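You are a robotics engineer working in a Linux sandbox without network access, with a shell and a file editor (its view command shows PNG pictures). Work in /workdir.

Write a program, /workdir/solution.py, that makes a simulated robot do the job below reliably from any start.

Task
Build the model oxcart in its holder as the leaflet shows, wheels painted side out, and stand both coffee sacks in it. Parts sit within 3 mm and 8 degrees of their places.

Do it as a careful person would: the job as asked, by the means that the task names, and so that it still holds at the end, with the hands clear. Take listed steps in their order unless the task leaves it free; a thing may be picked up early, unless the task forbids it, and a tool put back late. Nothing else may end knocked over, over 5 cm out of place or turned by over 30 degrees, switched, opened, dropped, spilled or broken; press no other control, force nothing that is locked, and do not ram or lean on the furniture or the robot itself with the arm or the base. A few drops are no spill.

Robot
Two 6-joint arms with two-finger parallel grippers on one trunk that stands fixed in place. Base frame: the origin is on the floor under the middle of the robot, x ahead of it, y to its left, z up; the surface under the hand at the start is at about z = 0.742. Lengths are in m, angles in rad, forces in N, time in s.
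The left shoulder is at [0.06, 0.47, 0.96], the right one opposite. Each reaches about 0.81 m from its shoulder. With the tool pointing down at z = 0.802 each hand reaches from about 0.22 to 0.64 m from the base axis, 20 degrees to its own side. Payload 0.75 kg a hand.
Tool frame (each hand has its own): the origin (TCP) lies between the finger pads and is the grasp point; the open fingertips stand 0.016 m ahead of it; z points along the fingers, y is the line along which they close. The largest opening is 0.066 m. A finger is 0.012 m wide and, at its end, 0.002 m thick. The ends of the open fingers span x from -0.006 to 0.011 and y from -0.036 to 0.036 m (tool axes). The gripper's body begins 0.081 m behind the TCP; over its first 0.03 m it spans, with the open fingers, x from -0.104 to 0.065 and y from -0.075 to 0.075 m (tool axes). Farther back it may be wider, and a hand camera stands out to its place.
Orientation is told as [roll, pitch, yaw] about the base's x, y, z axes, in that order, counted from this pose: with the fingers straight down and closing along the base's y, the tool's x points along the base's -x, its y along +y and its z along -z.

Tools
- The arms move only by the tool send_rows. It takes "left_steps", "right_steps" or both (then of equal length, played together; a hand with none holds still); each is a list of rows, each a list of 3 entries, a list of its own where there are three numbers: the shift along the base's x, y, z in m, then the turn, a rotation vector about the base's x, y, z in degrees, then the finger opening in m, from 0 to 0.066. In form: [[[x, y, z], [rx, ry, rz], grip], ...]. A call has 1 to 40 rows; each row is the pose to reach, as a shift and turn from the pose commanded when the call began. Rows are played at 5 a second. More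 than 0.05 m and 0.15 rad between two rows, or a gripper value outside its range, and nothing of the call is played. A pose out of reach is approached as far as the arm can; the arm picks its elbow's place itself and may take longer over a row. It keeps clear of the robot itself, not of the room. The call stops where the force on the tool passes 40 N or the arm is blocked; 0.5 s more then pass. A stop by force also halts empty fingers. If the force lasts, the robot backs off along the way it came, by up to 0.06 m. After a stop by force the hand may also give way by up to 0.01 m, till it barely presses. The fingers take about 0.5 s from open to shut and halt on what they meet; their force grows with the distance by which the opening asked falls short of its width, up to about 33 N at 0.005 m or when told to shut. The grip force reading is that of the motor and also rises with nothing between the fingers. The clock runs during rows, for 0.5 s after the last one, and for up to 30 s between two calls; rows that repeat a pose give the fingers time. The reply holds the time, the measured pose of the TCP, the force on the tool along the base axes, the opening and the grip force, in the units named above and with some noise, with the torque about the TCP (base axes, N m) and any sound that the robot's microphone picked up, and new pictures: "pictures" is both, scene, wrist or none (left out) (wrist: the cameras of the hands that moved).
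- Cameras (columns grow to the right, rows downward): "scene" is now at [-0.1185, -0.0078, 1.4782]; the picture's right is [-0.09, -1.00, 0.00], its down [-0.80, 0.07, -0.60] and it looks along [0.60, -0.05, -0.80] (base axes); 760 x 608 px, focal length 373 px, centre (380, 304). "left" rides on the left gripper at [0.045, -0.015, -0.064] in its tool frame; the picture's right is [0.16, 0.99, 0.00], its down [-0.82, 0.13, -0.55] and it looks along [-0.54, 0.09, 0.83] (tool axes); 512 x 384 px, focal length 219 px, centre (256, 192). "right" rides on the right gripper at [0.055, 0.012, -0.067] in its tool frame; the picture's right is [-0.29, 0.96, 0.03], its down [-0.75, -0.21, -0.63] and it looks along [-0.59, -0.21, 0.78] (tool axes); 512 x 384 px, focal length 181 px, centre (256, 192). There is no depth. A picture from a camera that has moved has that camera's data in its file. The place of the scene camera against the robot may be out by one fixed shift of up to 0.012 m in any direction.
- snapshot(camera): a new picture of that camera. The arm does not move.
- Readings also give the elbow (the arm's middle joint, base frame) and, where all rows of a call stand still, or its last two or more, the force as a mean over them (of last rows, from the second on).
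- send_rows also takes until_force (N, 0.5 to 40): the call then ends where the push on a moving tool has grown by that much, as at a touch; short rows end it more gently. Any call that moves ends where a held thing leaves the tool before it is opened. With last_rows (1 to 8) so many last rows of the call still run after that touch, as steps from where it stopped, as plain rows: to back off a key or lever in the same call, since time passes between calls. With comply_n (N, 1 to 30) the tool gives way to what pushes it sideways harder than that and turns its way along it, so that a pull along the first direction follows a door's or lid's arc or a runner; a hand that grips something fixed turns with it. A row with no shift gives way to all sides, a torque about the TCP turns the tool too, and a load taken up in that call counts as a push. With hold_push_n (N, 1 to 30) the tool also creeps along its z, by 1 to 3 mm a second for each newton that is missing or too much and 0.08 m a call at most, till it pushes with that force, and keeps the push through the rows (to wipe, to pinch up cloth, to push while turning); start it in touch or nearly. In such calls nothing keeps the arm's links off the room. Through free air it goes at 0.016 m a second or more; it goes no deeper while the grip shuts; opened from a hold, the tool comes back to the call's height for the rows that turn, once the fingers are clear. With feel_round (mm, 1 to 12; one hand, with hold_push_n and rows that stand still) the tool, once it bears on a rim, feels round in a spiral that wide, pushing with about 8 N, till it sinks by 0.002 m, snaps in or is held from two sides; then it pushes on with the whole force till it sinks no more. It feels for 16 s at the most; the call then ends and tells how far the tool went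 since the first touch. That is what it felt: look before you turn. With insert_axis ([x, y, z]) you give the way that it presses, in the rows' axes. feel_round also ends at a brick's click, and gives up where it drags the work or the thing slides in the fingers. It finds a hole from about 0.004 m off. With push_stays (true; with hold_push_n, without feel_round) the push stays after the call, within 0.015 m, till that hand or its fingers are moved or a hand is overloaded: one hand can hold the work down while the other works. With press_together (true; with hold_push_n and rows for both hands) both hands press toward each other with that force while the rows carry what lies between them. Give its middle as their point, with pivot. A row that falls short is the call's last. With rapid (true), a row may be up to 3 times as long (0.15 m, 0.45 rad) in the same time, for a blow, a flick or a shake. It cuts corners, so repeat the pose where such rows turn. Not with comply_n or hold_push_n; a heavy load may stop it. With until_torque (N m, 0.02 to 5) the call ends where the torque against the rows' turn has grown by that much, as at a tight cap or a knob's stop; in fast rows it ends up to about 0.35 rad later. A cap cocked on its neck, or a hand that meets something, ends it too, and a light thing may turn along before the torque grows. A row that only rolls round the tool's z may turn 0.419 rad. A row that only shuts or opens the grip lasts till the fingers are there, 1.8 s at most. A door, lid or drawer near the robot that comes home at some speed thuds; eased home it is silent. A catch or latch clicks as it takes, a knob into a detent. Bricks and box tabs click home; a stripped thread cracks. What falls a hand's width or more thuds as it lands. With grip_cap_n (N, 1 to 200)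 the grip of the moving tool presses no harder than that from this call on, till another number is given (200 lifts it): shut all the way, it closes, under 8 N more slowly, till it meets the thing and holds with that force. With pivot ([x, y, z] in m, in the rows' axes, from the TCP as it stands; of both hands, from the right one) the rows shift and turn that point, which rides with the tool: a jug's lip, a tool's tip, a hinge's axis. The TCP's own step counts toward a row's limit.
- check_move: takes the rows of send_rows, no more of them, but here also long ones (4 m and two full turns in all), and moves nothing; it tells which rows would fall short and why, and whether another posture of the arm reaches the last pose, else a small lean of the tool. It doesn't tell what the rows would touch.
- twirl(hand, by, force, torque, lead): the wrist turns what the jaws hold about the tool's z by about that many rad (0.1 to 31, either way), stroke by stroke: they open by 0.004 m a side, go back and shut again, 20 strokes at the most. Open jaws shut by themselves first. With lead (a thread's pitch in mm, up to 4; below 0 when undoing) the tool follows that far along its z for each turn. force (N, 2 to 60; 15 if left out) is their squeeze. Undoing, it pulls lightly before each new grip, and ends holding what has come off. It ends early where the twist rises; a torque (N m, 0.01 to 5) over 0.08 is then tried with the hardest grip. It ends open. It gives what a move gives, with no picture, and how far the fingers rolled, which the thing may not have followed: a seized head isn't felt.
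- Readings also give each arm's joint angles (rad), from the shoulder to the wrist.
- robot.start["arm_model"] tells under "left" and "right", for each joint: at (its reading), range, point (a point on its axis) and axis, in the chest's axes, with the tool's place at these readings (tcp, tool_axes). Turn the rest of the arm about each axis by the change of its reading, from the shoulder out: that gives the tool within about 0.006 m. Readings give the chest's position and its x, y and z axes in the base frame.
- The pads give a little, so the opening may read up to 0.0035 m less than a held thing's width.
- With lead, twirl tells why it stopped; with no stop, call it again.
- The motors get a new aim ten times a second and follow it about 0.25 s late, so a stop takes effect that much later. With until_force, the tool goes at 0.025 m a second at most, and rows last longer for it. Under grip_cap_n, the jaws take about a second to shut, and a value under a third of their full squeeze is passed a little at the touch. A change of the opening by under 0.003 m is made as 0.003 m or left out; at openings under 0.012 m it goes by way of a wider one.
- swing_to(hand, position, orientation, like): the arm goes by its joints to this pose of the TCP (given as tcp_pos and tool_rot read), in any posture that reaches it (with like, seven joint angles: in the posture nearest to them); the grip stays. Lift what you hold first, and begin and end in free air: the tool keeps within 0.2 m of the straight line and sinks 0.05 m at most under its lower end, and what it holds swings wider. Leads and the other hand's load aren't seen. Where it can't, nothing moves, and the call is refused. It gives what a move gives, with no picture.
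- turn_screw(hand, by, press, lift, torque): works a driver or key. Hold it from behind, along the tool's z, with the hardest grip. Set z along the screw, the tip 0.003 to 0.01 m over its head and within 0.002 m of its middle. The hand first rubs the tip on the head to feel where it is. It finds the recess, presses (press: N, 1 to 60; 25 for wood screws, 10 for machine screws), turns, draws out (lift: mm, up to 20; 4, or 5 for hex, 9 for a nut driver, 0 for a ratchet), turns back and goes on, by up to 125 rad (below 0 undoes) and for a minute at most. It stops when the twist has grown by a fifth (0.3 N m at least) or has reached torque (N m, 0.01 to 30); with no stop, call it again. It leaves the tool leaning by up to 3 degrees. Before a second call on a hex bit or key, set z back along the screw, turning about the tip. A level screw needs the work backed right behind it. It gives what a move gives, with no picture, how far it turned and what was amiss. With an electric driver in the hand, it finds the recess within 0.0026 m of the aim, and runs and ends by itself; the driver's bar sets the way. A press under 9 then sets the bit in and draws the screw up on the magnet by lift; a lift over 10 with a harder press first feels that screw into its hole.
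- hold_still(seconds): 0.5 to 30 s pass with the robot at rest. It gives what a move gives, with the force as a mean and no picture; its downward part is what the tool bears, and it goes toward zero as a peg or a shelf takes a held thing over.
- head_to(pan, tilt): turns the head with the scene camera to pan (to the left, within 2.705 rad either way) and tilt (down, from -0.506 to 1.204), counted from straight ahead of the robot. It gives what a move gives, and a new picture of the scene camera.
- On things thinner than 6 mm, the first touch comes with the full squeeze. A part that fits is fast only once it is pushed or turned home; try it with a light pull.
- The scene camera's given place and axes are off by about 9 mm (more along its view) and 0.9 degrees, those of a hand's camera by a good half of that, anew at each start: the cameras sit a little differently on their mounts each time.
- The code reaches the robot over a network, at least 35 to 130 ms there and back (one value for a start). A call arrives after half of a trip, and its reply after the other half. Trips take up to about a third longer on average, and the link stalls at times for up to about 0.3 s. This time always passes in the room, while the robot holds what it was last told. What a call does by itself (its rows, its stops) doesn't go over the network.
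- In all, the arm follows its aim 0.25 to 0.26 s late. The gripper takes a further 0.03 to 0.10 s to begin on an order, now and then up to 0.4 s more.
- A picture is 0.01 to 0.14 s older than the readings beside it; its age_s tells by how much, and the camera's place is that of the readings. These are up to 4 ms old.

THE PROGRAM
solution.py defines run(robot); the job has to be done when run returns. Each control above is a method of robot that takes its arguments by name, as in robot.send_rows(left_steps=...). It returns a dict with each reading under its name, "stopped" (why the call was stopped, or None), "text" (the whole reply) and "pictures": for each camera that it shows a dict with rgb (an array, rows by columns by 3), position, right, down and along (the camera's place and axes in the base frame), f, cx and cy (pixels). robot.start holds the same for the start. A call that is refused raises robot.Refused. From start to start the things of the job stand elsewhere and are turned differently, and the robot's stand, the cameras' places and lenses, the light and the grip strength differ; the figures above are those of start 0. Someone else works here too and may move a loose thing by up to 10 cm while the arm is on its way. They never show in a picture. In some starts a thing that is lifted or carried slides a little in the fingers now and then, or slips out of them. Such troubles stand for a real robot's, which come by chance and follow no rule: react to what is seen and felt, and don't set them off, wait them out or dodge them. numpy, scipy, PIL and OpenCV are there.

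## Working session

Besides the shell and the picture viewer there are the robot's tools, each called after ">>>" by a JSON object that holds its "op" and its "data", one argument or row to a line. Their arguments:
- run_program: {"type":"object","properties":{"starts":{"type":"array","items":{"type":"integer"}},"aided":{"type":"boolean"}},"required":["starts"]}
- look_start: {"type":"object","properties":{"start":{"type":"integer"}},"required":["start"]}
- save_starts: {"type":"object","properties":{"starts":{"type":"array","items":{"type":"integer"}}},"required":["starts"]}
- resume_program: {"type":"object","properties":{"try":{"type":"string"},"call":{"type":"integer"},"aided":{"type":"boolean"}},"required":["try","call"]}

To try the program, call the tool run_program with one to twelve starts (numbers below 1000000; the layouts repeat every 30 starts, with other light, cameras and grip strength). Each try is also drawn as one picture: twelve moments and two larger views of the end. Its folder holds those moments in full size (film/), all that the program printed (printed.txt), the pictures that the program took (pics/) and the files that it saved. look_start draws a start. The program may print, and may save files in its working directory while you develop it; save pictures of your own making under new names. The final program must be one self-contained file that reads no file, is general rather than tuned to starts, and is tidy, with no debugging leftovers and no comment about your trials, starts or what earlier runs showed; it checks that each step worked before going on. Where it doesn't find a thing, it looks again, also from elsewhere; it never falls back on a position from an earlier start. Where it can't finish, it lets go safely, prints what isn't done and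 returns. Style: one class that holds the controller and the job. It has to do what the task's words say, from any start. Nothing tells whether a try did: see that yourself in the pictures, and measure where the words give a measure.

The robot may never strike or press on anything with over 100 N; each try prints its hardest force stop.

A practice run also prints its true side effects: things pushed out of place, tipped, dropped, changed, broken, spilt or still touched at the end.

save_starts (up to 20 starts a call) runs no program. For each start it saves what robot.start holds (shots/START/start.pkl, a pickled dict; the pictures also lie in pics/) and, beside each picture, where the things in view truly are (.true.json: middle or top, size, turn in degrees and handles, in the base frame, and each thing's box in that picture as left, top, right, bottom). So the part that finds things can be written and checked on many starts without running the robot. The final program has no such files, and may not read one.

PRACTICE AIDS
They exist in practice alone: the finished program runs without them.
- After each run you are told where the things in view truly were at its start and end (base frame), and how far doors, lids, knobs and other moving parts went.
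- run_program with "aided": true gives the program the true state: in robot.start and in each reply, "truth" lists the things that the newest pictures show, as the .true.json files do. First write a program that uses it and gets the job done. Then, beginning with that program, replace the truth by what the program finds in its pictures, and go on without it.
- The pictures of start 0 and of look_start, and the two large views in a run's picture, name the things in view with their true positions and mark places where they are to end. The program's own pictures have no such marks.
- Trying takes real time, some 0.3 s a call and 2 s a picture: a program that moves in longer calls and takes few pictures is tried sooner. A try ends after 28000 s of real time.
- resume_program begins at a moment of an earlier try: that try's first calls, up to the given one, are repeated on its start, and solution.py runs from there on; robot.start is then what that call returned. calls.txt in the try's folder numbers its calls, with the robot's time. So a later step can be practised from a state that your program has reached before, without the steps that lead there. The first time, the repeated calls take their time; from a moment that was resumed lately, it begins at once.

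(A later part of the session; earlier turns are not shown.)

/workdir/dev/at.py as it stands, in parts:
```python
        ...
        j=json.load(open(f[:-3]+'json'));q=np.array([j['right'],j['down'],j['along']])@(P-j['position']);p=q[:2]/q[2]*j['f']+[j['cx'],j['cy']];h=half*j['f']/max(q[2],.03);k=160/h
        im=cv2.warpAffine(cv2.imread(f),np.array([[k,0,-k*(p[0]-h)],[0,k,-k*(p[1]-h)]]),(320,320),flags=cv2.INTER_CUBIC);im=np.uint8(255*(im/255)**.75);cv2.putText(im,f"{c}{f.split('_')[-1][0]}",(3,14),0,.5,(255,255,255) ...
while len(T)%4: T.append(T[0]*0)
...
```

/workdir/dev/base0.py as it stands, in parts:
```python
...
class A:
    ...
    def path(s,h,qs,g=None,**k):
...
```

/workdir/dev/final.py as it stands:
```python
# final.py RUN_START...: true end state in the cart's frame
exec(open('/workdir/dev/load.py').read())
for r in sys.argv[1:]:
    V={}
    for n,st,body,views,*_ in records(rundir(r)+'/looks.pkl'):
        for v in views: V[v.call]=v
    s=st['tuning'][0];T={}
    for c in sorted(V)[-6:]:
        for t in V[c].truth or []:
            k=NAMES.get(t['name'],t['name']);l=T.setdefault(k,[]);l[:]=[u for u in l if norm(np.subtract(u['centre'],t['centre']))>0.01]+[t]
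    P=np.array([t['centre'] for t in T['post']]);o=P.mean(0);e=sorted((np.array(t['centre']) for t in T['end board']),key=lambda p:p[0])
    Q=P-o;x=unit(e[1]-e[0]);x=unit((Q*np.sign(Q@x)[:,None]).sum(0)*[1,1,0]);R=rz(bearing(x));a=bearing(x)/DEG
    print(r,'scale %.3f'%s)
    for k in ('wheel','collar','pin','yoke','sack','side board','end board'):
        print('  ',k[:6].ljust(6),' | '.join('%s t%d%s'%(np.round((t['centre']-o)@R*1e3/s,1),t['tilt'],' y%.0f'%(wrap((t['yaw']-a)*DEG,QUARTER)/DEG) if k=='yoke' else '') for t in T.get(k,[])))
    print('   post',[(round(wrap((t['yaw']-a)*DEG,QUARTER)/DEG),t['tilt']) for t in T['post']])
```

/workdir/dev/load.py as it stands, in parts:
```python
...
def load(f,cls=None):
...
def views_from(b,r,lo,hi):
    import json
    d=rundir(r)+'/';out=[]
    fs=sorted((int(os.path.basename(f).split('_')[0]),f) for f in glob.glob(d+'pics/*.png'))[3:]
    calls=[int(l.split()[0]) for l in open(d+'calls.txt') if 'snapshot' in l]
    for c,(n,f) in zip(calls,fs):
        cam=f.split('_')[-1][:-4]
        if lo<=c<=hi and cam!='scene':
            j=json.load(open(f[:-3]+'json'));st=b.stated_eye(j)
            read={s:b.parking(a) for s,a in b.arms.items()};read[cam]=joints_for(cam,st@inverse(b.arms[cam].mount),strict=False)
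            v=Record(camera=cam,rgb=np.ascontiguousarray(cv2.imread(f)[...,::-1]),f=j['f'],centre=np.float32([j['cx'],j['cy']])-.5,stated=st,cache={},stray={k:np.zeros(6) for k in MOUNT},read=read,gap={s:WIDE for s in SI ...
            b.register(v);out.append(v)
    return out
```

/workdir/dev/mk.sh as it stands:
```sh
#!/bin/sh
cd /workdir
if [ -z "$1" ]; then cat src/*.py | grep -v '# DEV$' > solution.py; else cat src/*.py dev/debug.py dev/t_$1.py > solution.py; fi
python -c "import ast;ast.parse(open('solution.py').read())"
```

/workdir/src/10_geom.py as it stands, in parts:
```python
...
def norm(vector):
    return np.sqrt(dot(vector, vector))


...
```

```bash
cd /workdir && awk '$1<=810' runs/040_start250/moves.txt | cut -c1-80 | paste - - | head -30; dev/mk.sh; grep -c DEV solution.py; awk 'length>120' solution.py; cp solution.py tmp/final_v2.py
```

```text
744 l yok go [-61.1, -349.1, 50.7] err [-0.9, -0.2, 1.0] q [-3.7, -1.3, -1.1, 5.	746 r - go [-9.6, 401.0, -262.3] err [0.1, -0.3, -0.0] q [-0.9, -2.7, -1.2, -6.5
749 r - go [-128.4, 103.0, 73.1] err [0.1, -0.4, 1.5] q [-1.5, -4.0, -1.1, 6.8, 	752 l yok 0.012 True go [0.7, -1.2, -12.0] err [0.4, 0.7, 0.6] q [2.2, -4.6, 6.3
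755 l yok 0.003 False go [-0.3, -0.4, -12.3] err [-0.0, 0.5, 0.3] q [0.7, -3.3, 	762 l - 0.008 False go [3.3, -0.5, 39.9] err [-0.0, 0.1, -1.1] q [0.6, -1.0, 5.6
765 r - go [137.7, -504.2, 185.5] err [-0.8, -0.6, 2.0] q [-2.1, -4.4, -2.6, -0.	767 l - go [380.0, 264.6, -82.9] err [0.1, 2.9, 0.2] q [4.0, -2.8, 4.3, 2.8, -0.
769 l - 0.008 True go [14.2, -2.7, -16.7] err [-1.3, -0.4, 0.5] q [-1.4, -5.7, 1	771 l - 0.008 True go [11.4, -1.6, -13.4] err [-0.2, -1.1, 0.8] q [0.1, -1.5, 0.
772 l - 0.008 True go [0.2, 1.1, -0.8] err [0.0, -0.7, 0.8] q [0.4, -1.2, -0.6, 	774 l - 0.008 True go [0.5, 0.2, -2.0] err [0.3, 0.4, 1.2] q [1.0, -5.0, 8.9, 2.
775 l - 0.008 True go [-0.3, -0.4, -1.2] err [0.6, 0.3, 1.1] q [0.9, -2.8, 4.2, 	777 l pin 0.008 False go [0.0, 0.0, 35.0] err [-1.5, 0.7, -4.3] q [0.2, 4.1, 5.0
780 l pin go [-365.3, -92.7, 5.6] err [0.8, -1.1, 1.8] q [1.4, -5.9, 2.7, -4.2, 	782 l pin 0.012 True go [-0.6, 2.2, -29.1] err [1.2, -0.5, 1.6] q [3.1, -2.3, -3
783 l pin 0.003 False go [-1.2, 0.5, -11.6] err [1.4, -1.0, 4.3] q [1.5, -11.7, 	786 l - 0.008 False go [-1.4, -1.7, 39.9] err [0.4, 0.3, -0.2] q [1.9, -0.2, 1.2
788 l - go [32.1, 4.9, -4.5] err [1.6, 0.1, 1.3] q [1.6, -5.2, 2.4, 1.4, -6.1, 4	790 l - 0.008 True go [-9.5, -1.3, -22.4] err [1.0, -0.0, 1.3] q [1.3, -2.6, -0.
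792 l - 0.008 True go [-7.4, -1.2, -19.3] err [1.1, 0.9, 0.2] q [4.8, -2.0, 3.3,	793 l - 0.008 True go [-1.1, -0.9, -0.2] err [0.5, 0.8, -0.2] q [3.0, -0.4, 1.9,
796 l pin 0.008 False go [0.0, -0.0, 35.0] err [-0.3, -0.8, -1.1] q [-2.9, 2.2, 	798 l pin go [-62.7, -126.6, 76.6] err [-0.1, 0.6, -0.9] q [-0.3, -0.3, 1.8, -0.
799 r - go [-36.2, 477.8, -271.8] err [-0.1, 0.1, 0.5] q [-0.5, -1.8, -3.7, -11.	801 r - go [-41.5, 66.3, 42.5] err [-0.7, 0.7, 1.2] q [1.6, -1.5, -1.7, 0.6, 1.0
804 l pin 0.012 True go [0.1, -0.7, -9.4] err [0.7, 1.2, -0.8] q [1.8, -2.9, 1.2	807 l pin 0.003 False go [-0.3, -1.3, -11.1] err [0.2, 0.2, -0.5] q [0.5, -1.2, 
810 l pin 0.004 False go [0.1, -0.7, -7.2] err [0.4, 0.8, 0.0] q [1.7, -3.2, 0.8	
0
```

>>> {"op": "run_program", "data": {
  "starts": [271,272,275,288,292,293,295,296],
  "aided": false
}}

```text
start 271: the program ran to its end; ended at 2653 s after 881 calls; force stops 0; side effects: none; picture: runs/041_start271/film.png
truly, at the start (base frame, m): painted wheel middle [0.323, 0.119, 0.744], turned -103.0 degrees; axle collar middle [0.478, 0.205, 0.737], turned -127.0 degrees; painted wheel middle [0.364, -0.226, 0.744], turned -99.0 degrees; axle collar middle [0.575, -0.009, 0.737], turned -146.0 degrees; grooved post middle [0.458, 0.396, 0.782], turned 101.0 degrees; grooved post middle [0.467, 0.351, 0.782], turned 101.0 degrees; grooved post middle [0.476, 0.305, 0.782], turned 5.0 degrees; grooved post middle [0.484, 0.259, 0.782], turned 101.0 degrees; linchpin middle [0.265, 0.431, 0.738], turned 158.0 degrees; linchpin middle [0.322, 0.285, 0.738], turned 135.0 degrees; side board middle [0.488, -0.09, 0.767], turned 8.0 degrees; side board middle [0.498, -0.164, 0.767], turned 8.0 degrees; end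 board middle [0.493, -0.127, 0.767], turned -172.0 degrees; end board middle [0.503, -0.2, 0.767], turned -172.0 degrees; ox yoke middle [0.583, 0.276, 0.743], turned -104.0 degrees; little coffee sack middle [0.322, -0.338, 0.766], turned 97.0 degrees
truly, at the end (base frame, m): painted wheel middle [0.456, 0.1, 0.787], turned -175.0 degrees; painted wheel middle [0.467, -0.027, 0.787], turned 5.0 degrees; axle collar middle [0.455, 0.115, 0.787], turned 5.0 degrees; grooved post middle [0.458, 0.396, 0.782], turned 101.0 degrees; grooved post middle [0.467, 0.351, 0.782], turned 101.0 degrees; grooved post middle [0.476, 0.305, 0.782], turned 5.0 degrees; grooved post middle [0.484, 0.259, 0.782], turned 101.0 degrees; linchpin middle [0.265, 0.431, 0.738], turned 158.0 degrees; linchpin middle [0.365, 0.192, 0.738], turned -104.0 degrees; linchpin middle [0.611, 0.114, 0.738], turned -132.0 degrees; side board middle [0.485, -0.116, 0.767], turned 6.0 degrees; side board middle [0.493, -0.187, 0.767], turned 6.0 degrees; end board middle [0.489, -0.15, 0.767], turned -174.0 degrees; end board middle [0.497, -0.224, 0.767], turned -174.0 degrees; ox yoke middle [0.379, -0.124, 0.743], turned -40.0 degrees; little coffee sack middle [0.322, -0.338, 0.766], turned 97.0 degrees
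Setback: the pin isn't in its place.
A wheel seems to stand a little off its place.
Setback: no way to bring the collar.
Setback: no way to bring the collar.
Setback: no way to bring the collar.
A wheel seems to stand a little off its place.
Setback: no way to bring the collar.
Setback: no way to bring the collar.
Setback: no way to bring the collar.
A wheel seems to stand a little off its place.
Setback: no way to bring the collar.
Setback: no way to bring the collar.
Setback: no way to bring the collar.
A wheel seems to stand a little off its place.
Setback: no way to bring the collar.
Setback: no way to bring the collar.
Setback: no way to bring the collar.
A wheel seems to stand a little off its place.
Setback: no way to bring the collar.
Setback: no way to bring the collar.
Setback: no way to bring the collar.
A wheel seems to stand a little off its place.
Setback: no way to bring the collar.
Setback: no way to bring the collar.
Setback: no way to bring the collar.
A wheel seems to stand a little off its place.
Setback: no way to bring the collar.
Setback: no way to bring the collar.
Setback: no way to bring the collar.
A wheel seems to stand a little off its place.
Setback: no way to bring the collar.
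Setback: no way to bring the collar.
Setback: no way to bring the collar.
A wheel seems to stand a little off its place.
Not done: collar, pin, pin, post, post, post, post, side board, side board, end board, end board, yoke, pin, sack, sack.

start 272: the program ran to its end; ended at 2313 s after 1138 calls; force stops 0; side effects: none; picture: runs/041_start272/film.png
truly, at the start (base frame, m): painted wheel middle [0.367, 0.311, 0.752], turned 91.0 degrees; axle collar middle [0.359, 0.169, 0.744], turned -78.0 degrees; painted wheel middle [0.335, -0.013, 0.752], turned 77.0 degrees; axle collar middle [0.335, -0.214, 0.744], turned -130.0 degrees; grooved post middle [0.595, 0.384, 0.793], turned 69.0 degrees; grooved post middle [0.577, 0.336, 0.793], turned 69.0 degrees; grooved post middle [0.558, 0.289, 0.793], turned 69.0 degrees; grooved post middle [0.54, 0.241, 0.793], turned -27.0 degrees; linchpin middle [0.714, 0.275, 0.746], turned 98.0 degrees; linchpin middle [0.29, 0.121, 0.746], turned 136.0 degrees; linchpin middle [0.613, 0.131, 0.746], turned -30.0 degrees; side board middle [0.505, -0.115, 0.777], turned -173.0 degrees; side board middle [0.515, -0.196, 0.777], turned -173.0 degrees; end board middle [0.51, -0.155, 0.777], turned -173.0 degrees; end board middle [0.52, -0.236, 0.777], turned -173.0 degrees; ox yoke middle [0.42, 0.477, 0.751], turned -89.0 degrees
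truly, at the end (base frame, m): painted wheel middle [0.513, 0.154, 0.8], turned 177.0 degrees; painted wheel middle [0.504, 0.018, 0.8], turned 176.0 degrees; axle collar middle [0.504, 0.0, 0.8], turned 177.0 degrees; grooved post middle [0.45, 0.129, 0.854], turned -90.0 degrees; grooved post middle [0.572, 0.121, 0.854], turned 177.0 degrees; grooved post middle [0.445, 0.051, 0.854], turned -6.0 degrees; grooved post middle [0.568, 0.044, 0.854], turned 88.0 degrees; linchpin middle [0.323, 0.097, 0.819], turned 11.0 degrees; linchpin middle [0.503, -0.011, 0.803], turned 99.0 degrees; side board middle [0.512, 0.125, 0.856], turned -4.0 degrees; side board middle [0.506, 0.047, 0.856], turned 177.0 degrees; end board middle [0.448, 0.09, 0.856], turned -93.0 degrees; end board middle [0.57, 0.083, 0.856], turned -94.0 degrees; ox yoke middle [0.323, 0.097, 0.817], turned -94.0 degrees; little coffee sack middle [0.536, 0.086, 0.863], turned 120.0 degrees; little coffee sack middle [0.483, 0.087, 0.863], turned -89.0 degrees
The oxcart is built.

start 275: the program ran to its end; ended at 1950 s after 951 calls; force stops 0; side effects: none; picture: runs/041_start275/film.png
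truly, at the start (base frame, m): painted wheel middle [0.367, 0.285, 0.746], turned 103.0 degrees; axle collar middle [0.343, 0.406, 0.738], turned -76.0 degrees; painted wheel middle [0.257, -0.001, 0.746], turned 23.0 degrees; axle collar middle [0.519, -0.319, 0.738], turned -168.0 degrees; grooved post middle [0.534, 0.418, 0.785], turned 88.0 degrees; grooved post middle [0.533, 0.369, 0.785], turned 88.0 degrees; grooved post middle [0.531, 0.32, 0.785], turned 88.0 degrees; grooved post middle [0.529, 0.271, 0.785], turned 88.0 degrees; linchpin middle [0.536, 0.216, 0.74], turned -82.0 degrees; linchpin middle [0.511, 0.158, 0.74], turned 3.0 degrees; side board middle [0.453, -0.11, 0.769], turned 2.0 degrees; side board middle [0.456, -0.188, 0.769], turned 2.0 degrees; end board middle [0.454, -0.149, 0.769], turned -179.0 degrees; end board middle [0.457, -0.227, 0.769], turned -178.0 degrees; ox yoke middle [0.302, 0.53, 0.745], turned 46.0 degrees; little coffee sack middle [0.333, -0.363, 0.768], turned -33.0 degrees
truly, at the end (base frame, m): painted wheel middle [0.472, 0.151, 0.791], turned 175.0 degrees; painted wheel middle [0.461, 0.022, 0.791], turned 175.0 degrees; axle collar middle [0.459, 0.005, 0.791], turned -5.0 degrees; grooved post middle [0.528, 0.117, 0.843], turned 177.0 degrees; grooved post middle [0.412, 0.128, 0.843], turned -94.0 degrees; grooved post middle [0.405, 0.054, 0.843], turned -6.0 degrees; grooved post middle [0.522, 0.043, 0.843], turned 84.0 degrees; linchpin middle [0.29, 0.102, 0.809], turned -1.0 degrees; linchpin middle [0.458, -0.006, 0.794], turned 84.0 degrees; side board middle [0.47, 0.122, 0.845], turned 174.0 degrees; side board middle [0.463, 0.048, 0.845], turned -5.0 degrees; end board middle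 [0.409, 0.092, 0.845], turned -95.0 degrees; end board middle [0.525, 0.08, 0.845], turned -95.0 degrees; ox yoke middle [0.29, 0.102, 0.807], turned 85.0 degrees; little coffee sack middle [0.493, 0.083, 0.851], turned 167.0 degrees; little coffee sack middle [0.44, 0.088, 0.851], turned 152.0 degrees
Setback: the sack isn't in its place.
The oxcart is built.

start 288: the program ran to its end; ended at 2211 s after 1038 calls; force stops 0; side effects: none; picture: runs/041_start288/film.png
truly, at the start (base frame, m): painted wheel middle [0.365, 0.174, 0.744], turned 112.0 degrees; axle collar middle [0.556, -0.084, 0.737], turned -126.0 degrees; painted wheel middle [0.316, -0.17, 0.744], turned 89.0 degrees; axle collar middle [0.247, -0.347, 0.737], turned 2.0 degrees; grooved post middle [0.579, 0.347, 0.784], turned -14.0 degrees; grooved post middle [0.571, 0.299, 0.784], turned 80.0 degrees; grooved post middle [0.563, 0.25, 0.784], turned 80.0 degrees; grooved post middle [0.555, 0.202, 0.784], turned 80.0 degrees; linchpin middle [0.466, 0.345, 0.738], turned -163.0 degrees; linchpin middle [0.669, 0.273, 0.738], turned -155.0 degrees; side board middle [0.431, -0.214, 0.768], turned 19.0 degrees; side board middle [0.457, -0.289, 0.768], turned 19.0 degrees; end board middle [0.444, -0.251, 0.768], turned -161.0 degrees; end board middle [0.47, -0.326, 0.768], turned -161.0 degrees; ox yoke middle [0.466, 0.447, 0.743], turned -101.0 degrees; little coffee sack middle [0.508, -0.404, 0.767], turned 79.0 degrees
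truly, at the end (base frame, m): painted wheel middle [0.507, 0.057, 0.79], turned 174.0 degrees; axle collar middle [0.509, 0.074, 0.79], turned -6.0 degrees; painted wheel middle [0.495, -0.073, 0.79], turned -6.0 degrees; axle collar middle [0.493, -0.089, 0.79], turned -6.0 degrees; grooved post middle [0.439, -0.039, 0.842], turned -9.0 degrees; grooved post middle [0.446, 0.036, 0.842], turned -96.0 degrees; grooved post middle [0.564, 0.024, 0.842], turned 176.0 degrees; grooved post middle [0.556, -0.051, 0.842], turned 84.0 degrees; linchpin middle [0.492, -0.1, 0.793], turned 99.0 degrees; linchpin middle [0.323, 0.01, 0.808], turned 38.0 degrees; linchpin middle [0.511, 0.085, 0.793], turned 22.0 degrees; side board middle [0.505, 0.03, 0.844], turned -6.0 degrees; side board middle [0.498, -0.045, 0.844], turned 174.0 degrees; end board middle [0.443, -0.001, 0.844], turned 84.0 degrees; end board middle [0.56, -0.014, 0.844], turned 84.0 degrees; ox yoke middle [0.323, 0.01, 0.806], turned -96.0 degrees
The oxcart is built.

start 292: the simulator could not run this start; take another

start 293: the simulator could not run this start; take another

start 295: the program ran to its end; ended at 1256 s after 358 calls; force stops 0; side effects: none; picture: runs/041_start295/film.png
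truly, at the start (base frame, m): painted wheel middle [0.29, 0.301, 0.746], turned -96.0 degrees; axle collar middle [0.491, 0.039, 0.738], turned 69.0 degrees; painted wheel middle [0.271, -0.069, 0.746], turned -99.0 degrees; axle collar middle [0.218, -0.176, 0.738], turned 117.0 degrees; grooved post middle [0.461, 0.485, 0.784], turned 115.0 degrees; grooved post middle [0.482, 0.441, 0.784], turned 115.0 degrees; grooved post middle [0.502, 0.398, 0.784], turned 115.0 degrees; grooved post middle [0.522, 0.354, 0.784], turned 115.0 degrees; linchpin middle [0.238, 0.147, 0.74], turned 132.0 degrees; linchpin middle [0.253, 0.093, 0.74], turned -179.0 degrees; side board middle [0.417, -0.111, 0.769], turned 1.0 degrees; side board middle [0.419, -0.188, 0.769], turned 1.0 degrees; end board middle [0.418, -0.15, 0.769], turned -179.0 degrees; end board middle [0.42, -0.226, 0.769], turned -179.0 degrees; ox yoke middle [0.308, 0.54, 0.745], turned 37.0 degrees; little coffee sack middle [0.305, -0.181, 0.768], turned 128.0 degrees
truly, at the end (base frame, m): painted wheel middle [0.464, 0.165, 0.79], turned 176.0 degrees; axle collar middle [0.455, 0.027, 0.744], turned 139.0 degrees; painted wheel middle [0.271, -0.069, 0.746], turned -99.0 degrees; axle collar middle [0.218, -0.176, 0.738], turned 117.0 degrees; grooved post middle [0.461, 0.485, 0.784], turned 115.0 degrees; grooved post middle [0.482, 0.441, 0.784], turned 115.0 degrees; grooved post middle [0.502, 0.398, 0.784], turned 115.0 degrees; grooved post middle [0.522, 0.354, 0.784], turned 115.0 degrees; linchpin middle [0.337, 0.03, 0.74], turned -39.0 degrees; linchpin middle [0.516, 0.273, 0.74], turned 105.0 degrees; side board middle [0.417, -0.111, 0.769], turned 1.0 degrees; side board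 middle [0.419, -0.188, 0.769], turned 1.0 degrees; end board middle [0.418, -0.15, 0.769], turned -179.0 degrees; end board middle [0.42, -0.226, 0.769], turned -179.0 degrees; ox yoke middle [0.328, 0.423, 0.745], turned -60.0 degrees; little coffee sack middle [0.305, -0.181, 0.768], turned 128.0 degrees
Setback: no way to reach the collar.
Setback: no way to reach the collar.
Setback: no way to reach the collar.
Setback: no way to reach the collar.
Setback: no way to reach the collar.
Setback: no way to reach the collar.
Setback: no way to reach the collar.
Setback: no way to reach the collar.
Setback: no way to reach the collar.
Setback: no way to reach the collar.
Setback: no way to reach the collar.
Setback: no way to reach the collar.
Setback: no way to reach the collar.
Setback: no way to reach the collar.
Setback: no way to reach the collar.
Setback: no way to reach the collar.
Setback: no way to reach the collar.
Setback: no way to reach the collar.
Setback: no way to reach the collar.
Setback: no way to reach the collar.
Setback: no way to reach the collar.
Setback: no way to reach the collar.
Setback: no way to reach the collar.
Setback: no way to reach the collar.
Setback: no way to reach the collar.
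Setback: no way to reach the collar.
Setback: no way to reach the collar.
Setback: no way to reach the collar.
Setback: no way to reach the collar.
Setback: no way to reach the collar.
Not done: wheel, collar, collar, pin, pin, post, post, post, post, side board, side board, end board, end board, yoke, pin, sack, sack.

start 296: the program ran to its end; ended at 1921 s after 995 calls; force stops 0; side effects: none; picture: runs/041_start296/film.png
truly, at the start (base frame, m): painted wheel middle [0.406, 0.109, 0.761], turned -88.0 degrees; axle collar middle [0.391, 0.208, 0.754], turned 48.0 degrees; painted wheel middle [0.397, -0.117, 0.761], turned -86.0 degrees; axle collar middle [0.337, -0.378, 0.754], turned -37.0 degrees; grooved post middle [0.624, 0.33, 0.799], turned 66.0 degrees; grooved post middle [0.605, 0.287, 0.799], turned 153.0 degrees; grooved post middle [0.586, 0.244, 0.799], turned 66.0 degrees; grooved post middle [0.567, 0.201, 0.799], turned 66.0 degrees; linchpin middle [0.356, 0.237, 0.755], turned 15.0 degrees; side board middle [0.611, -0.152, 0.784], turned -3.0 degrees; side board middle [0.619, -0.227, 0.784], turned -3.0 degrees; end board middle [0.621, -0.19, 0.784], turned 177.0 degrees; end board middle [0.617, -0.265, 0.784], turned 177.0 degrees; ox yoke middle [0.348, 0.341, 0.76], turned -97.0 degrees; little coffee sack middle [0.375, -0.444, 0.783], turned -143.0 degrees; little coffee sack middle [0.436, -0.35, 0.783], turned -99.0 degrees
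truly, at the end (base frame, m): painted wheel middle [0.56, 0.058, 0.805], turned 175.0 degrees; axle collar middle [0.561, 0.074, 0.805], turned 177.0 degrees; painted wheel middle [0.553, -0.066, 0.805], turned 177.0 degrees; grooved post middle [0.611, -0.042, 0.854], turned 87.0 degrees; grooved post middle [0.615, 0.028, 0.854], turned 178.0 degrees; grooved post middle [0.498, -0.036, 0.854], turned -4.0 degrees; grooved post middle [0.503, 0.035, 0.854], turned -94.0 degrees; linchpin middle [0.551, -0.092, 0.808], turned 105.0 degrees; linchpin middle [0.562, 0.085, 0.808], turned 66.0 degrees; side board middle [0.554, -0.039, 0.856], turned -3.0 degrees; side board middle [0.559, 0.031, 0.856], turned 177.0 degrees; end board middle [0.5, -0.001, 0.856], turned -94.0 degrees; end board middle [0.613, -0.007, 0.856], turned 87.0 degrees; ox yoke middle [0.386, 0.006, 0.82], turned 87.0 degrees; little coffee sack middle [0.582, -0.004, 0.863], turned 63.0 degrees; little coffee sack middle [0.534, -0.003, 0.863], turned -144.0 degrees
Setback: the arm is held back.
Setback: the post's grooves lie otherwise.
The oxcart is built.
```

```bash
cd /workdir; free -m | head -2; cat dev/pics.py; python dev/final.py 041_272 041_275 041_288 041_296; sed -n 254,383p src/70_plan.py
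```

```text
               total        used        free      shared  buff/cache   available
Mem:            3983         384        3389          13         504        3598
# pics.py RUN_START FROM TO [crop]: montage of the program's own pictures
import sys,glob,json,cv2,numpy as np,os
r,s=sys.argv[1].split('_');d=f'/workdir/runs/{r}_start{s}/pics/'
fs=sorted((int(os.path.basename(f).split('_')[0]),f) for f in glob.glob(d+'*.png'))
fs=[(n,f) for n,f in fs if int(sys.argv[2])<=n<=int(sys.argv[3])];T=[]
for n,f in fs:
    im=cv2.imread(f);j=json.load(open(f[:-3]+'json'));print(n,f.split('_')[-1][0],j['position'],j['along'])
    if len(sys.argv)>4 and 'scene' not in f: im=im[60:270,116:396]
    im=cv2.resize(im,(320,240));cv2.putText(im,os.path.basename(f)[:-4],(3,14),0,.5,(255,255,255),1);T.append(im)
while len(T)%4: T.append(T[0]*0)
cv2.imwrite('/workdir/tmp/m.png',np.vstack([np.hstack(T[i:i+4]) for i in range(0,len(T),4)]))
    def rough_room(self, tools, gap, obstacles, far=15.0):
        """About how much room in mm the hand has at each of many poses."""
        hand = fingers_at(np.eye(4), gap) + [(SHAPES["palm"], scaled(np.eye(4)))]
        probes = np.vstack([apply(matrix, np.r_[shape.corners, shape.probes[::12]]) for shape, matrix in hand])
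        points = probes @ tools[:, :3, :3].transpose(0, 2, 1) + tools[:, None, :3, 3]
        room = np.minimum((points[..., 2] - self.table) / MM, far)
        for shape, matrix in obstacles:
            local = apply(np.linalg.inv(matrix), points)
            near = (np.abs(local - shape.middle) < shape.half + far).all(axis=-1)
            room[near] = np.minimum(room[near], distance_to(shape, local[near]))
        return room[:, probes[:, 2] < 0].min(axis=1)

    def touches(self, tools, stroke, obstacles):
        """The arms and tool poses from which the shut hand can make a stroke, those with most room first."""
        found = []
        for side in SIDES:
            cost = sum(strain(joints_for(side, shift(way) @ tools)) / 2 for way in (0, stroke))
            cost += 2 * np.maximum(-tools[:, 2, 0], 0)
            index = np.flatnonzero(np.isfinite(cost))[:800]
            rooms = np.minimum(*(self.rough_room(shift(way) @ tools[index], 0, obstacles) for way in (0, stroke)))
            found += [(cost[k] - room, side, k) for k, room in zip(index, rooms) if room > 2]
        return [(self.arms[side], tools[k]) for _, side, k in sorted(found)[:12]]

    def plan_drag(self, body, strokes):
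        """How the shut fingers can draw a body over the table by one of the strokes, the earlier the better."""
        group = [body] + self.carried(body)
        solid, obstacles, others = self.solid(body), self.scenery(body), self.scenery(*group)
        points = apply(solid[1], body.shape.core + np.outer((0, 50, -50) if body.kind == "yoke" else 0, X))
        points[:, 2] = apply(solid[1], body.shape.corners)[:, 2].min() + (0.011 if body.shape.radius > 40 else 0.003)
        hooked = body.kind == "collar" and abs(body.pose[2, 2]) > 0.9
        points[:, 2] += 0.002 * hooked
        angles = self.rng.uniform([-np.pi, 0.35 * hooked, -np.pi], [np.pi, 1, np.pi], (20000, 3))
        axes = np.array([pose(aim(heading, lean ** 0.6, roll)) for heading, lean, roll in angles]) @ shift(-FINGER_ENDS)
        for stroke, point in itertools.product(strokes, points):
            trail = [(body.shape, shift(u * stroke + 0.003 * UP) @ solid[1]) for u in np.linspace(0.2, 1, 5)]
            if clearance(trail, others, 1) < 0:
                continue
            behind = 0 if hooked else 0.207 - 0.2 * free_way([solid], point - 0.2 * unit(stroke), [point])[0]
            for arm, tool in self.touches(shift(point - behind * unit(stroke)) @ axes, stroke, others):
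                for _ in range(0 if hooked else 20):
                    if clearance(fingers_at(tool, 0), [self.solid(other) for other in group], 4) < 3:
                        tool = shift(-0.003 * unit(stroke)) @ tool
                ways = [[0.008 * UP, 0.008 * UP + 0.03 * way] for way in (UP, -tool[:3, 2], unit(stroke))]
                empty = self.way_out(arm.side, tool, 0, obstacles, ways, 1.5)[0]
                if empty and self.way_out(arm.side, tool, 0, others, [[stroke, *(stroke + empty)]], 1.5)[0]:
                    return Record(action=self.drag, arm=arm, tool=tool, frame=body.pose, stroke=stroke, empty=empty,
                                  cost=0)
        raise Trouble("no way to reach the " + body.kind)

    def strokes_into_the_open(self, body):
        """Shifts that make a body easier to take, the best first: those that will do, and those that only help."""
        strokes = np.array([rz(angle * DEG) @ [length, 0, 0]
                            for length in (0.11, 0.07, 0.045, 0.025) for angle in range(0, 360, 20)])
        core, obstacles = apply(self.solid(body)[1], body.shape.core), self.scenery(body)
        axes = [pose(aim(heading * DEG, lean * DEG)) for heading in range(0, 360, 15) for lean in (5, 20, 30, 40, 50)]

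        def openness(point):
            tools = shift(point) @ axes @ shift(-FINGER_TIPS)
            tools = tools[np.isfinite([joints_for(side, tools) for side in SIDES]).any(axis=(0, 2))]
            return np.exp(self.rough_room(tools, 0.03, obstacles, 10) / 4).sum()

        merits = np.array([openness(core + stroke) * self.rng.uniform(1, 1.3) for stroke in strokes])
        self.tried = merits, openness(core)  # DEV
        strokes, merits = strokes[np.argsort(-merits)], -np.sort(-merits)
        return strokes[merits > 2 * openness(core) + 60], strokes[merits > 1.3 * openness(core)]

    def plan_sweep(self, body, strokes):
        """How the yoke, held upright, can sweep a small body along one of the strokes where no finger gets to it."""
        yoke = next(other for other in self.bodies if other.kind == "yoke")
        small = [other for other in self.bodies
                 if other.kind in ("pin", "collar") and other.known and not other.entered]
        if yoke.entered or not yoke.known or body.kind not in ("pin", "collar"):
            raise Trouble("nothing to sweep the " + body.kind + " with")
        solid, obstacles = self.solid(body), self.scenery(yoke, *small)
        start = apply(solid[1], body.shape.core) * [1, 1, 0] + (self.table + 0.001) * UP
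        for stroke, angle in itertools.product(strokes, (0, 180, 90, 270, 20, 160, 200, 340, 70, 110, 250, 290)):
            way = stroke + 0.015 * unit(stroke)
            end = pose(rz(bearing(way) + angle * DEG) @ ry(QUARTER), start + stroke - 0.018 * unit(way))
            frame, shares = end @ shift(-YOKE_END * self.mm), np.linspace(0, 1, 12)
            movers = [self.solid(yoke, shift(-1.1 * u * way) @ frame) for u in shares]
            movers += [(body.shape, shift((0.3 + 0.7 * u) * stroke) @ solid[1]) for u in shares]
            if clearance(movers, obstacles, 4) > 3:
                local = inverse(self.cart.pose) @ frame
                swept = [other for other in small if clearance(movers, [self.solid(other)]) < 2]
                target = goal("yoke", local[:3, 3] / self.mm, local[:3, :3], (norm(way) - 0.016) / self.mm,
                              -unit(way) @ self.cart.pose[:3, :3], swept=swept)
                if np.isfinite(self.easiest_take(yoke, frame, target=target).cost):
                    return Record(action=self.rake, arm=None, yoke=yoke, target=target)
        raise Trouble("no way to reach the " + body.kind)

    def plan_freeing(self, body):
        """How to get a body out into the open."""
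        good, fair = self.strokes_into_the_open(body)
        for strokes, planner in itertools.product((good, fair[len(good):]), (self.plan_drag, self.plan_sweep)):
            with contextlib.suppress(Trouble):
                return planner(body, strokes)
        raise Trouble("no way to reach the " + body.kind)

    def hindrance(self, body, target):
        """The loose thing beside the target but for which the body could be brought there, if there is one."""
        way = [self.solid(body, self.goal_frame(target, height)) for height in (0, target.depth + 10)]
        loose = [other for other in self.bodies if other.kind in LIES and other.known
                 and other is not body and not (other.entered or other.stocked)]
        gaps = [clearance(way, [self.solid(other)], 60) for other in loose]
        for other in (loose[index] for index in np.argsort(gaps) if gaps[index] < 50):
            group = [other] + self.carried(other)
            for member in group:
                member.known = False
            try:
                self.plan(body, target)
                return other
            except Trouble:
                continue
            finally:
                for member in group:
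                    member.known = True
        return None

    def strokes_aside(self, stand):
        """Short shifts that take a stand away from the growing cart but leave it about where it stood."""
        if stand.origin is None:
            stand.origin = self.middle(stand)
        solids, ghosts = [self.solid(body) for body in [stand] + self.carried(stand)], self.ghosts()
        strokes = [rz(bearing(stand.pose[:, 0]) + (face + skew) * DEG) @ [length, 0, 0]
                   for length in (0.028, 0.014) for face in range(0, 360, 90) for skew in (-20, 0, 20)]
        strokes = [stroke for stroke in strokes if norm(self.middle(stand) + stroke - stand.origin) < 0.043]
        gains = np.array([clearance([(shape, shift(stroke) @ matrix) for shape, matrix in solids], ghosts, 80)
                          for stroke in strokes]) - clearance(solids, ghosts, 80)
        return [strokes[index] + IDLE_STROKE * unit(strokes[index]) for index in np.argsort(-gains) if gains[index] > 4]
Traceback (most recent call last):
  File "/workdir/dev/final.py", line 5, in <module>
    for n,st,body,views,*_ in records(rundir(r)+'/looks.pkl'):
                              ~~~~~~~^^^^^^^^^^^^^^^^^^^^^^^^
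  File "<string>", line 47, in records
FileNotFoundError: [Errno 2] No such file or directory: '/workdir/runs/041_start272/looks.pkl'
```

View /workdir/runs/041_start295/film.png

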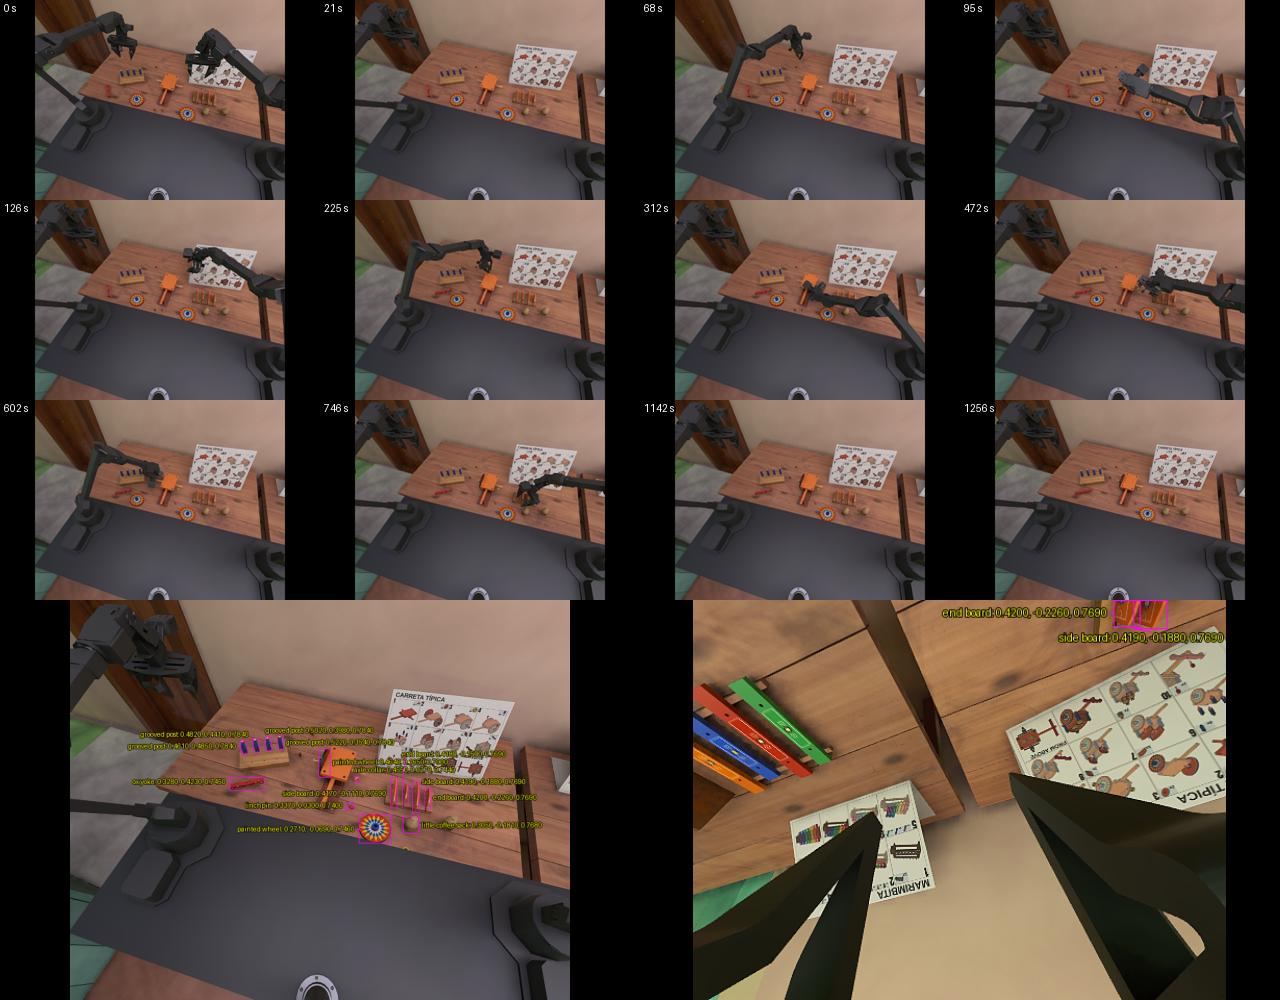

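```bash
cd /workdir && cat > dev/near.py <<'EOF'
# near.py RUN_START x y z half FROM TO maxdist [every]: crops round a point from pictures taken near it
import sys,glob,json,cv2,numpy as np,os
r,s=sys.argv[1].split('_');d=f'/workdir/runs/{r}_start{s}/';P=np.array(list(map(float,sys.argv[2:5])))/1e3;half=float(sys.argv[5])/1e3
fs=sorted((int(os.path.basename(f).split('_')[0]),f) for f in glob.glob(d+'pics/*.png'))[3:]
calls=[int(l.split()[0]) for l in open(d+'calls.txt') if 'snapshot' in l];T=[];S=240
for c,(n,f) in zip(calls,fs):
    if int(sys.argv[6])<=c<=int(sys.argv[7]):
        j=json.load(open(f[:-3]+'json'));q=np.array([j['right'],j['down'],j['along']])@(P-j['position']);p=q[:2]/q[2]*j['f']+[j['cx'],j['cy']];h=half*j['f']/max(q[2],.03);k=S/2/h
        if q[2]<0.03 or np.linalg.norm(q)>float(sys.argv[8])/1e3 or not(0<p[0]<512 and 0<p[1]<384): continue
        im=cv2.warpAffine(cv2.imread(f),np.array([[k,0,-k*(p[0]-h)],[0,k,-k*(p[1]-h)]]),(S,S),flags=cv2.INTER_CUBIC);im=np.uint8(255*(im/255)**.75);cv2.putText(im,f"{c}{f.split('_')[-1][0]}",(3,14),0,.5,(255,255,255),1);T.append(im)
print(len(T),len(calls),len(fs));T=T[::int(sys.argv[9]) if len(sys.argv)>9 else 1][:24]
while len(T)%6: T.append(T[0]*0)
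cv2.imwrite('/workdir/tmp/m.png',np.vstack([np.hstack(T[i:i+6]) for i in range(0,len(T),6)]))
EOF
python dev/near.py 041_295 460 25 740 70 70 330 270 2
```

```text
32 134 134
```

View /workdir/tmp/m.png

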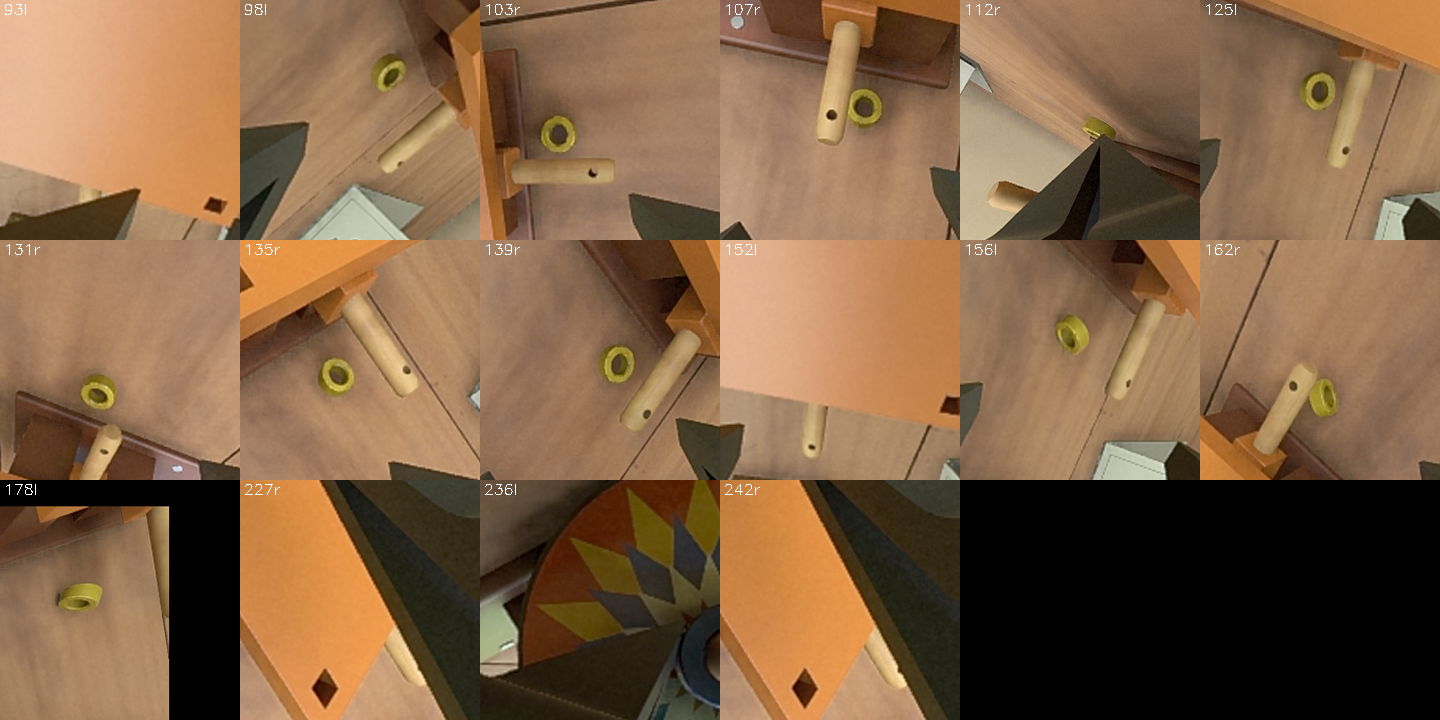

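```bash
cd /workdir && python - <<'EOF'
import glob,json,os,numpy as np
d='runs/041_start271/'
fs=sorted((int(os.path.basename(f).split('_')[0]),f) for f in glob.glob(d+'pics/*.png'))[3:]
calls=[int(l.split()[0]) for l in open(d+'calls.txt') if 'snapshot' in l]
P=np.array([.454,.123,.79]);o=[]
for c,(n,f) in zip(calls,fs):
    j=json.load(open(f[:-3]+'json'));q=np.linalg.norm(P-j['position'])
    if q<0.2:o.append(f"{c}{f.split('_')[-1][0]}")
print(*o)
EOF
python dev/near.py 041_271 454 122 792 32 380 640 230 1
```

```text
21l 35l 37l 98l 116l 118l 125r 129l 131l 135l 138l 140l 148l 150l 153l 156l 159r 161r 162l 164l 165r 167l 168r 175l 176r 180l 181r 189r 197l 231l 257l 259l 261l 265l 269r 272l 274l 277l 284l 287l 290l 295l 300l 302l 305l 308l 322r 326r 333r 337l 379r 381r 382l 384l 385r 387l 388r 391l 392r 394l 395r 398l 399r 401l 402r 405l 406r 408l 409r 412r 414r 415l 417l 418r 420l 421r 424l 425r 427l 428r 431l 432r 434l 435r 437l 438r 440l 441r 445l 446r 449l 452l 455l 459r 461r 463r 480l 482l 484l 495l 497l 499l 504r 506r 510l 512l 514l 517r 519r 521r 526l 529l 531l 534l 551r 556l 558l 560l 565r 567r 570l 572l 574l 579r 581r 598l 600l 602l 607r 609r 612l 614l 616l 621r 623r 640l 642l 644l 649r 651r 655l 657l 659l 664r 666r 684l 686l 693r 695r 699l 701l 703l 708r 711r 714l 728l 730l 732l 737r 739r 743l 745l 747l 752r 754r 771l 773l 780r 782r 785l 787l 792r 794r 807r 812l 814l 816l 821r 823r 826l 828l 830l 835r 837r 854l 856l 858l 863r 865r 869l 871l 873l 878r 880r
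116 356 356
```

View /workdir/tmp/m.png

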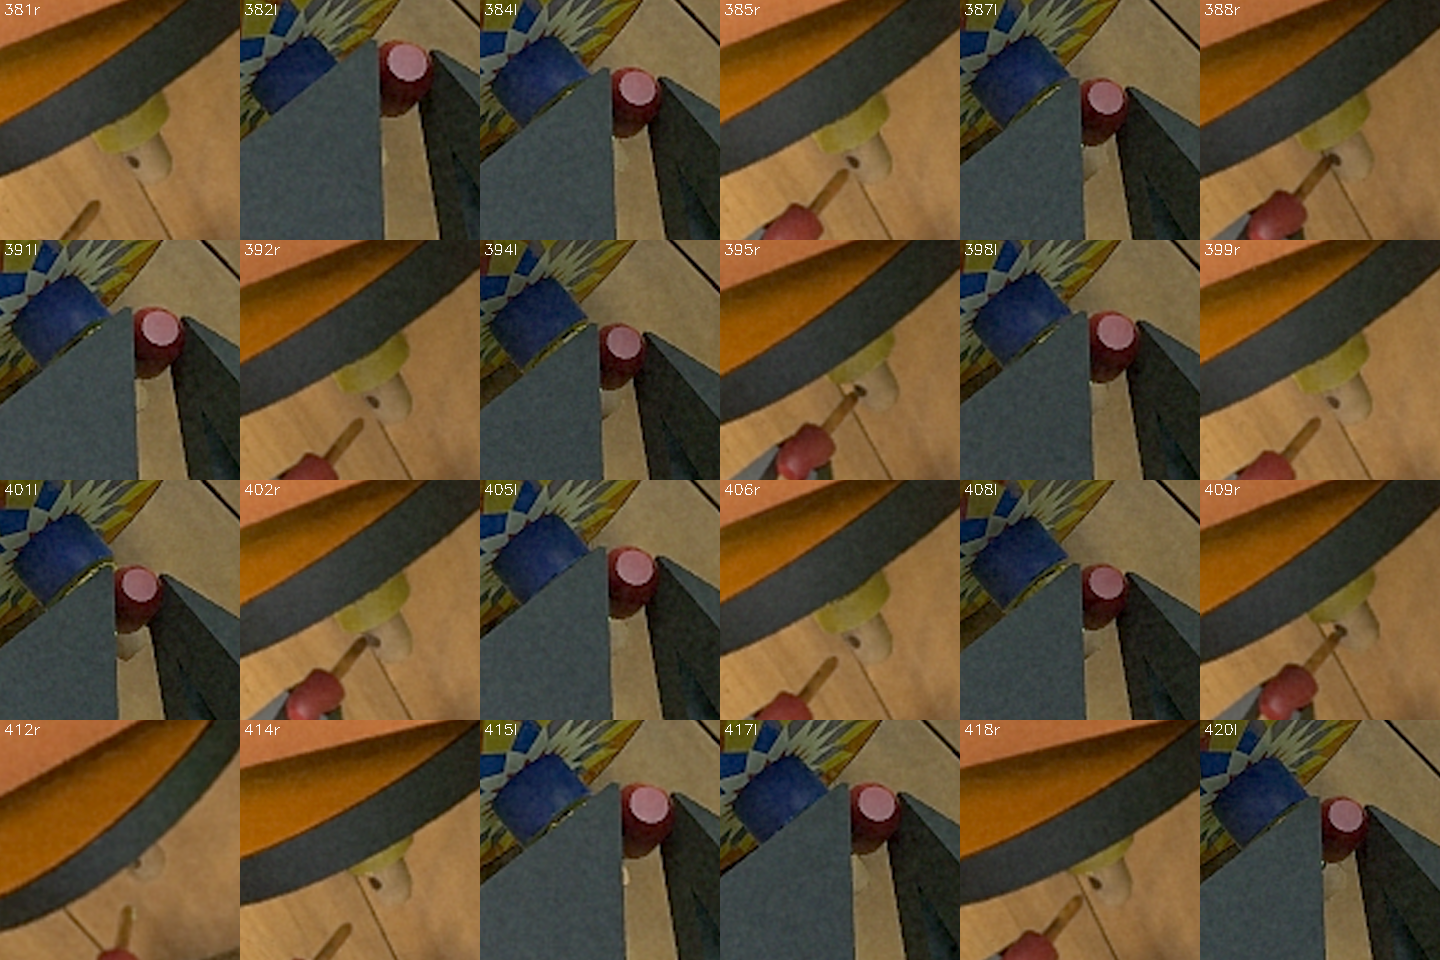

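>>> {"op": "save_starts", "data": {
  "starts": [271,295]
}}

```text
shots/271: start.pkl, pics/000_scene.true.json, pics/000_right.true.json, pics/000_left.true.json
shots/295: start.pkl, pics/000_scene.true.json, pics/000_right.true.json, pics/000_left.true.json
```

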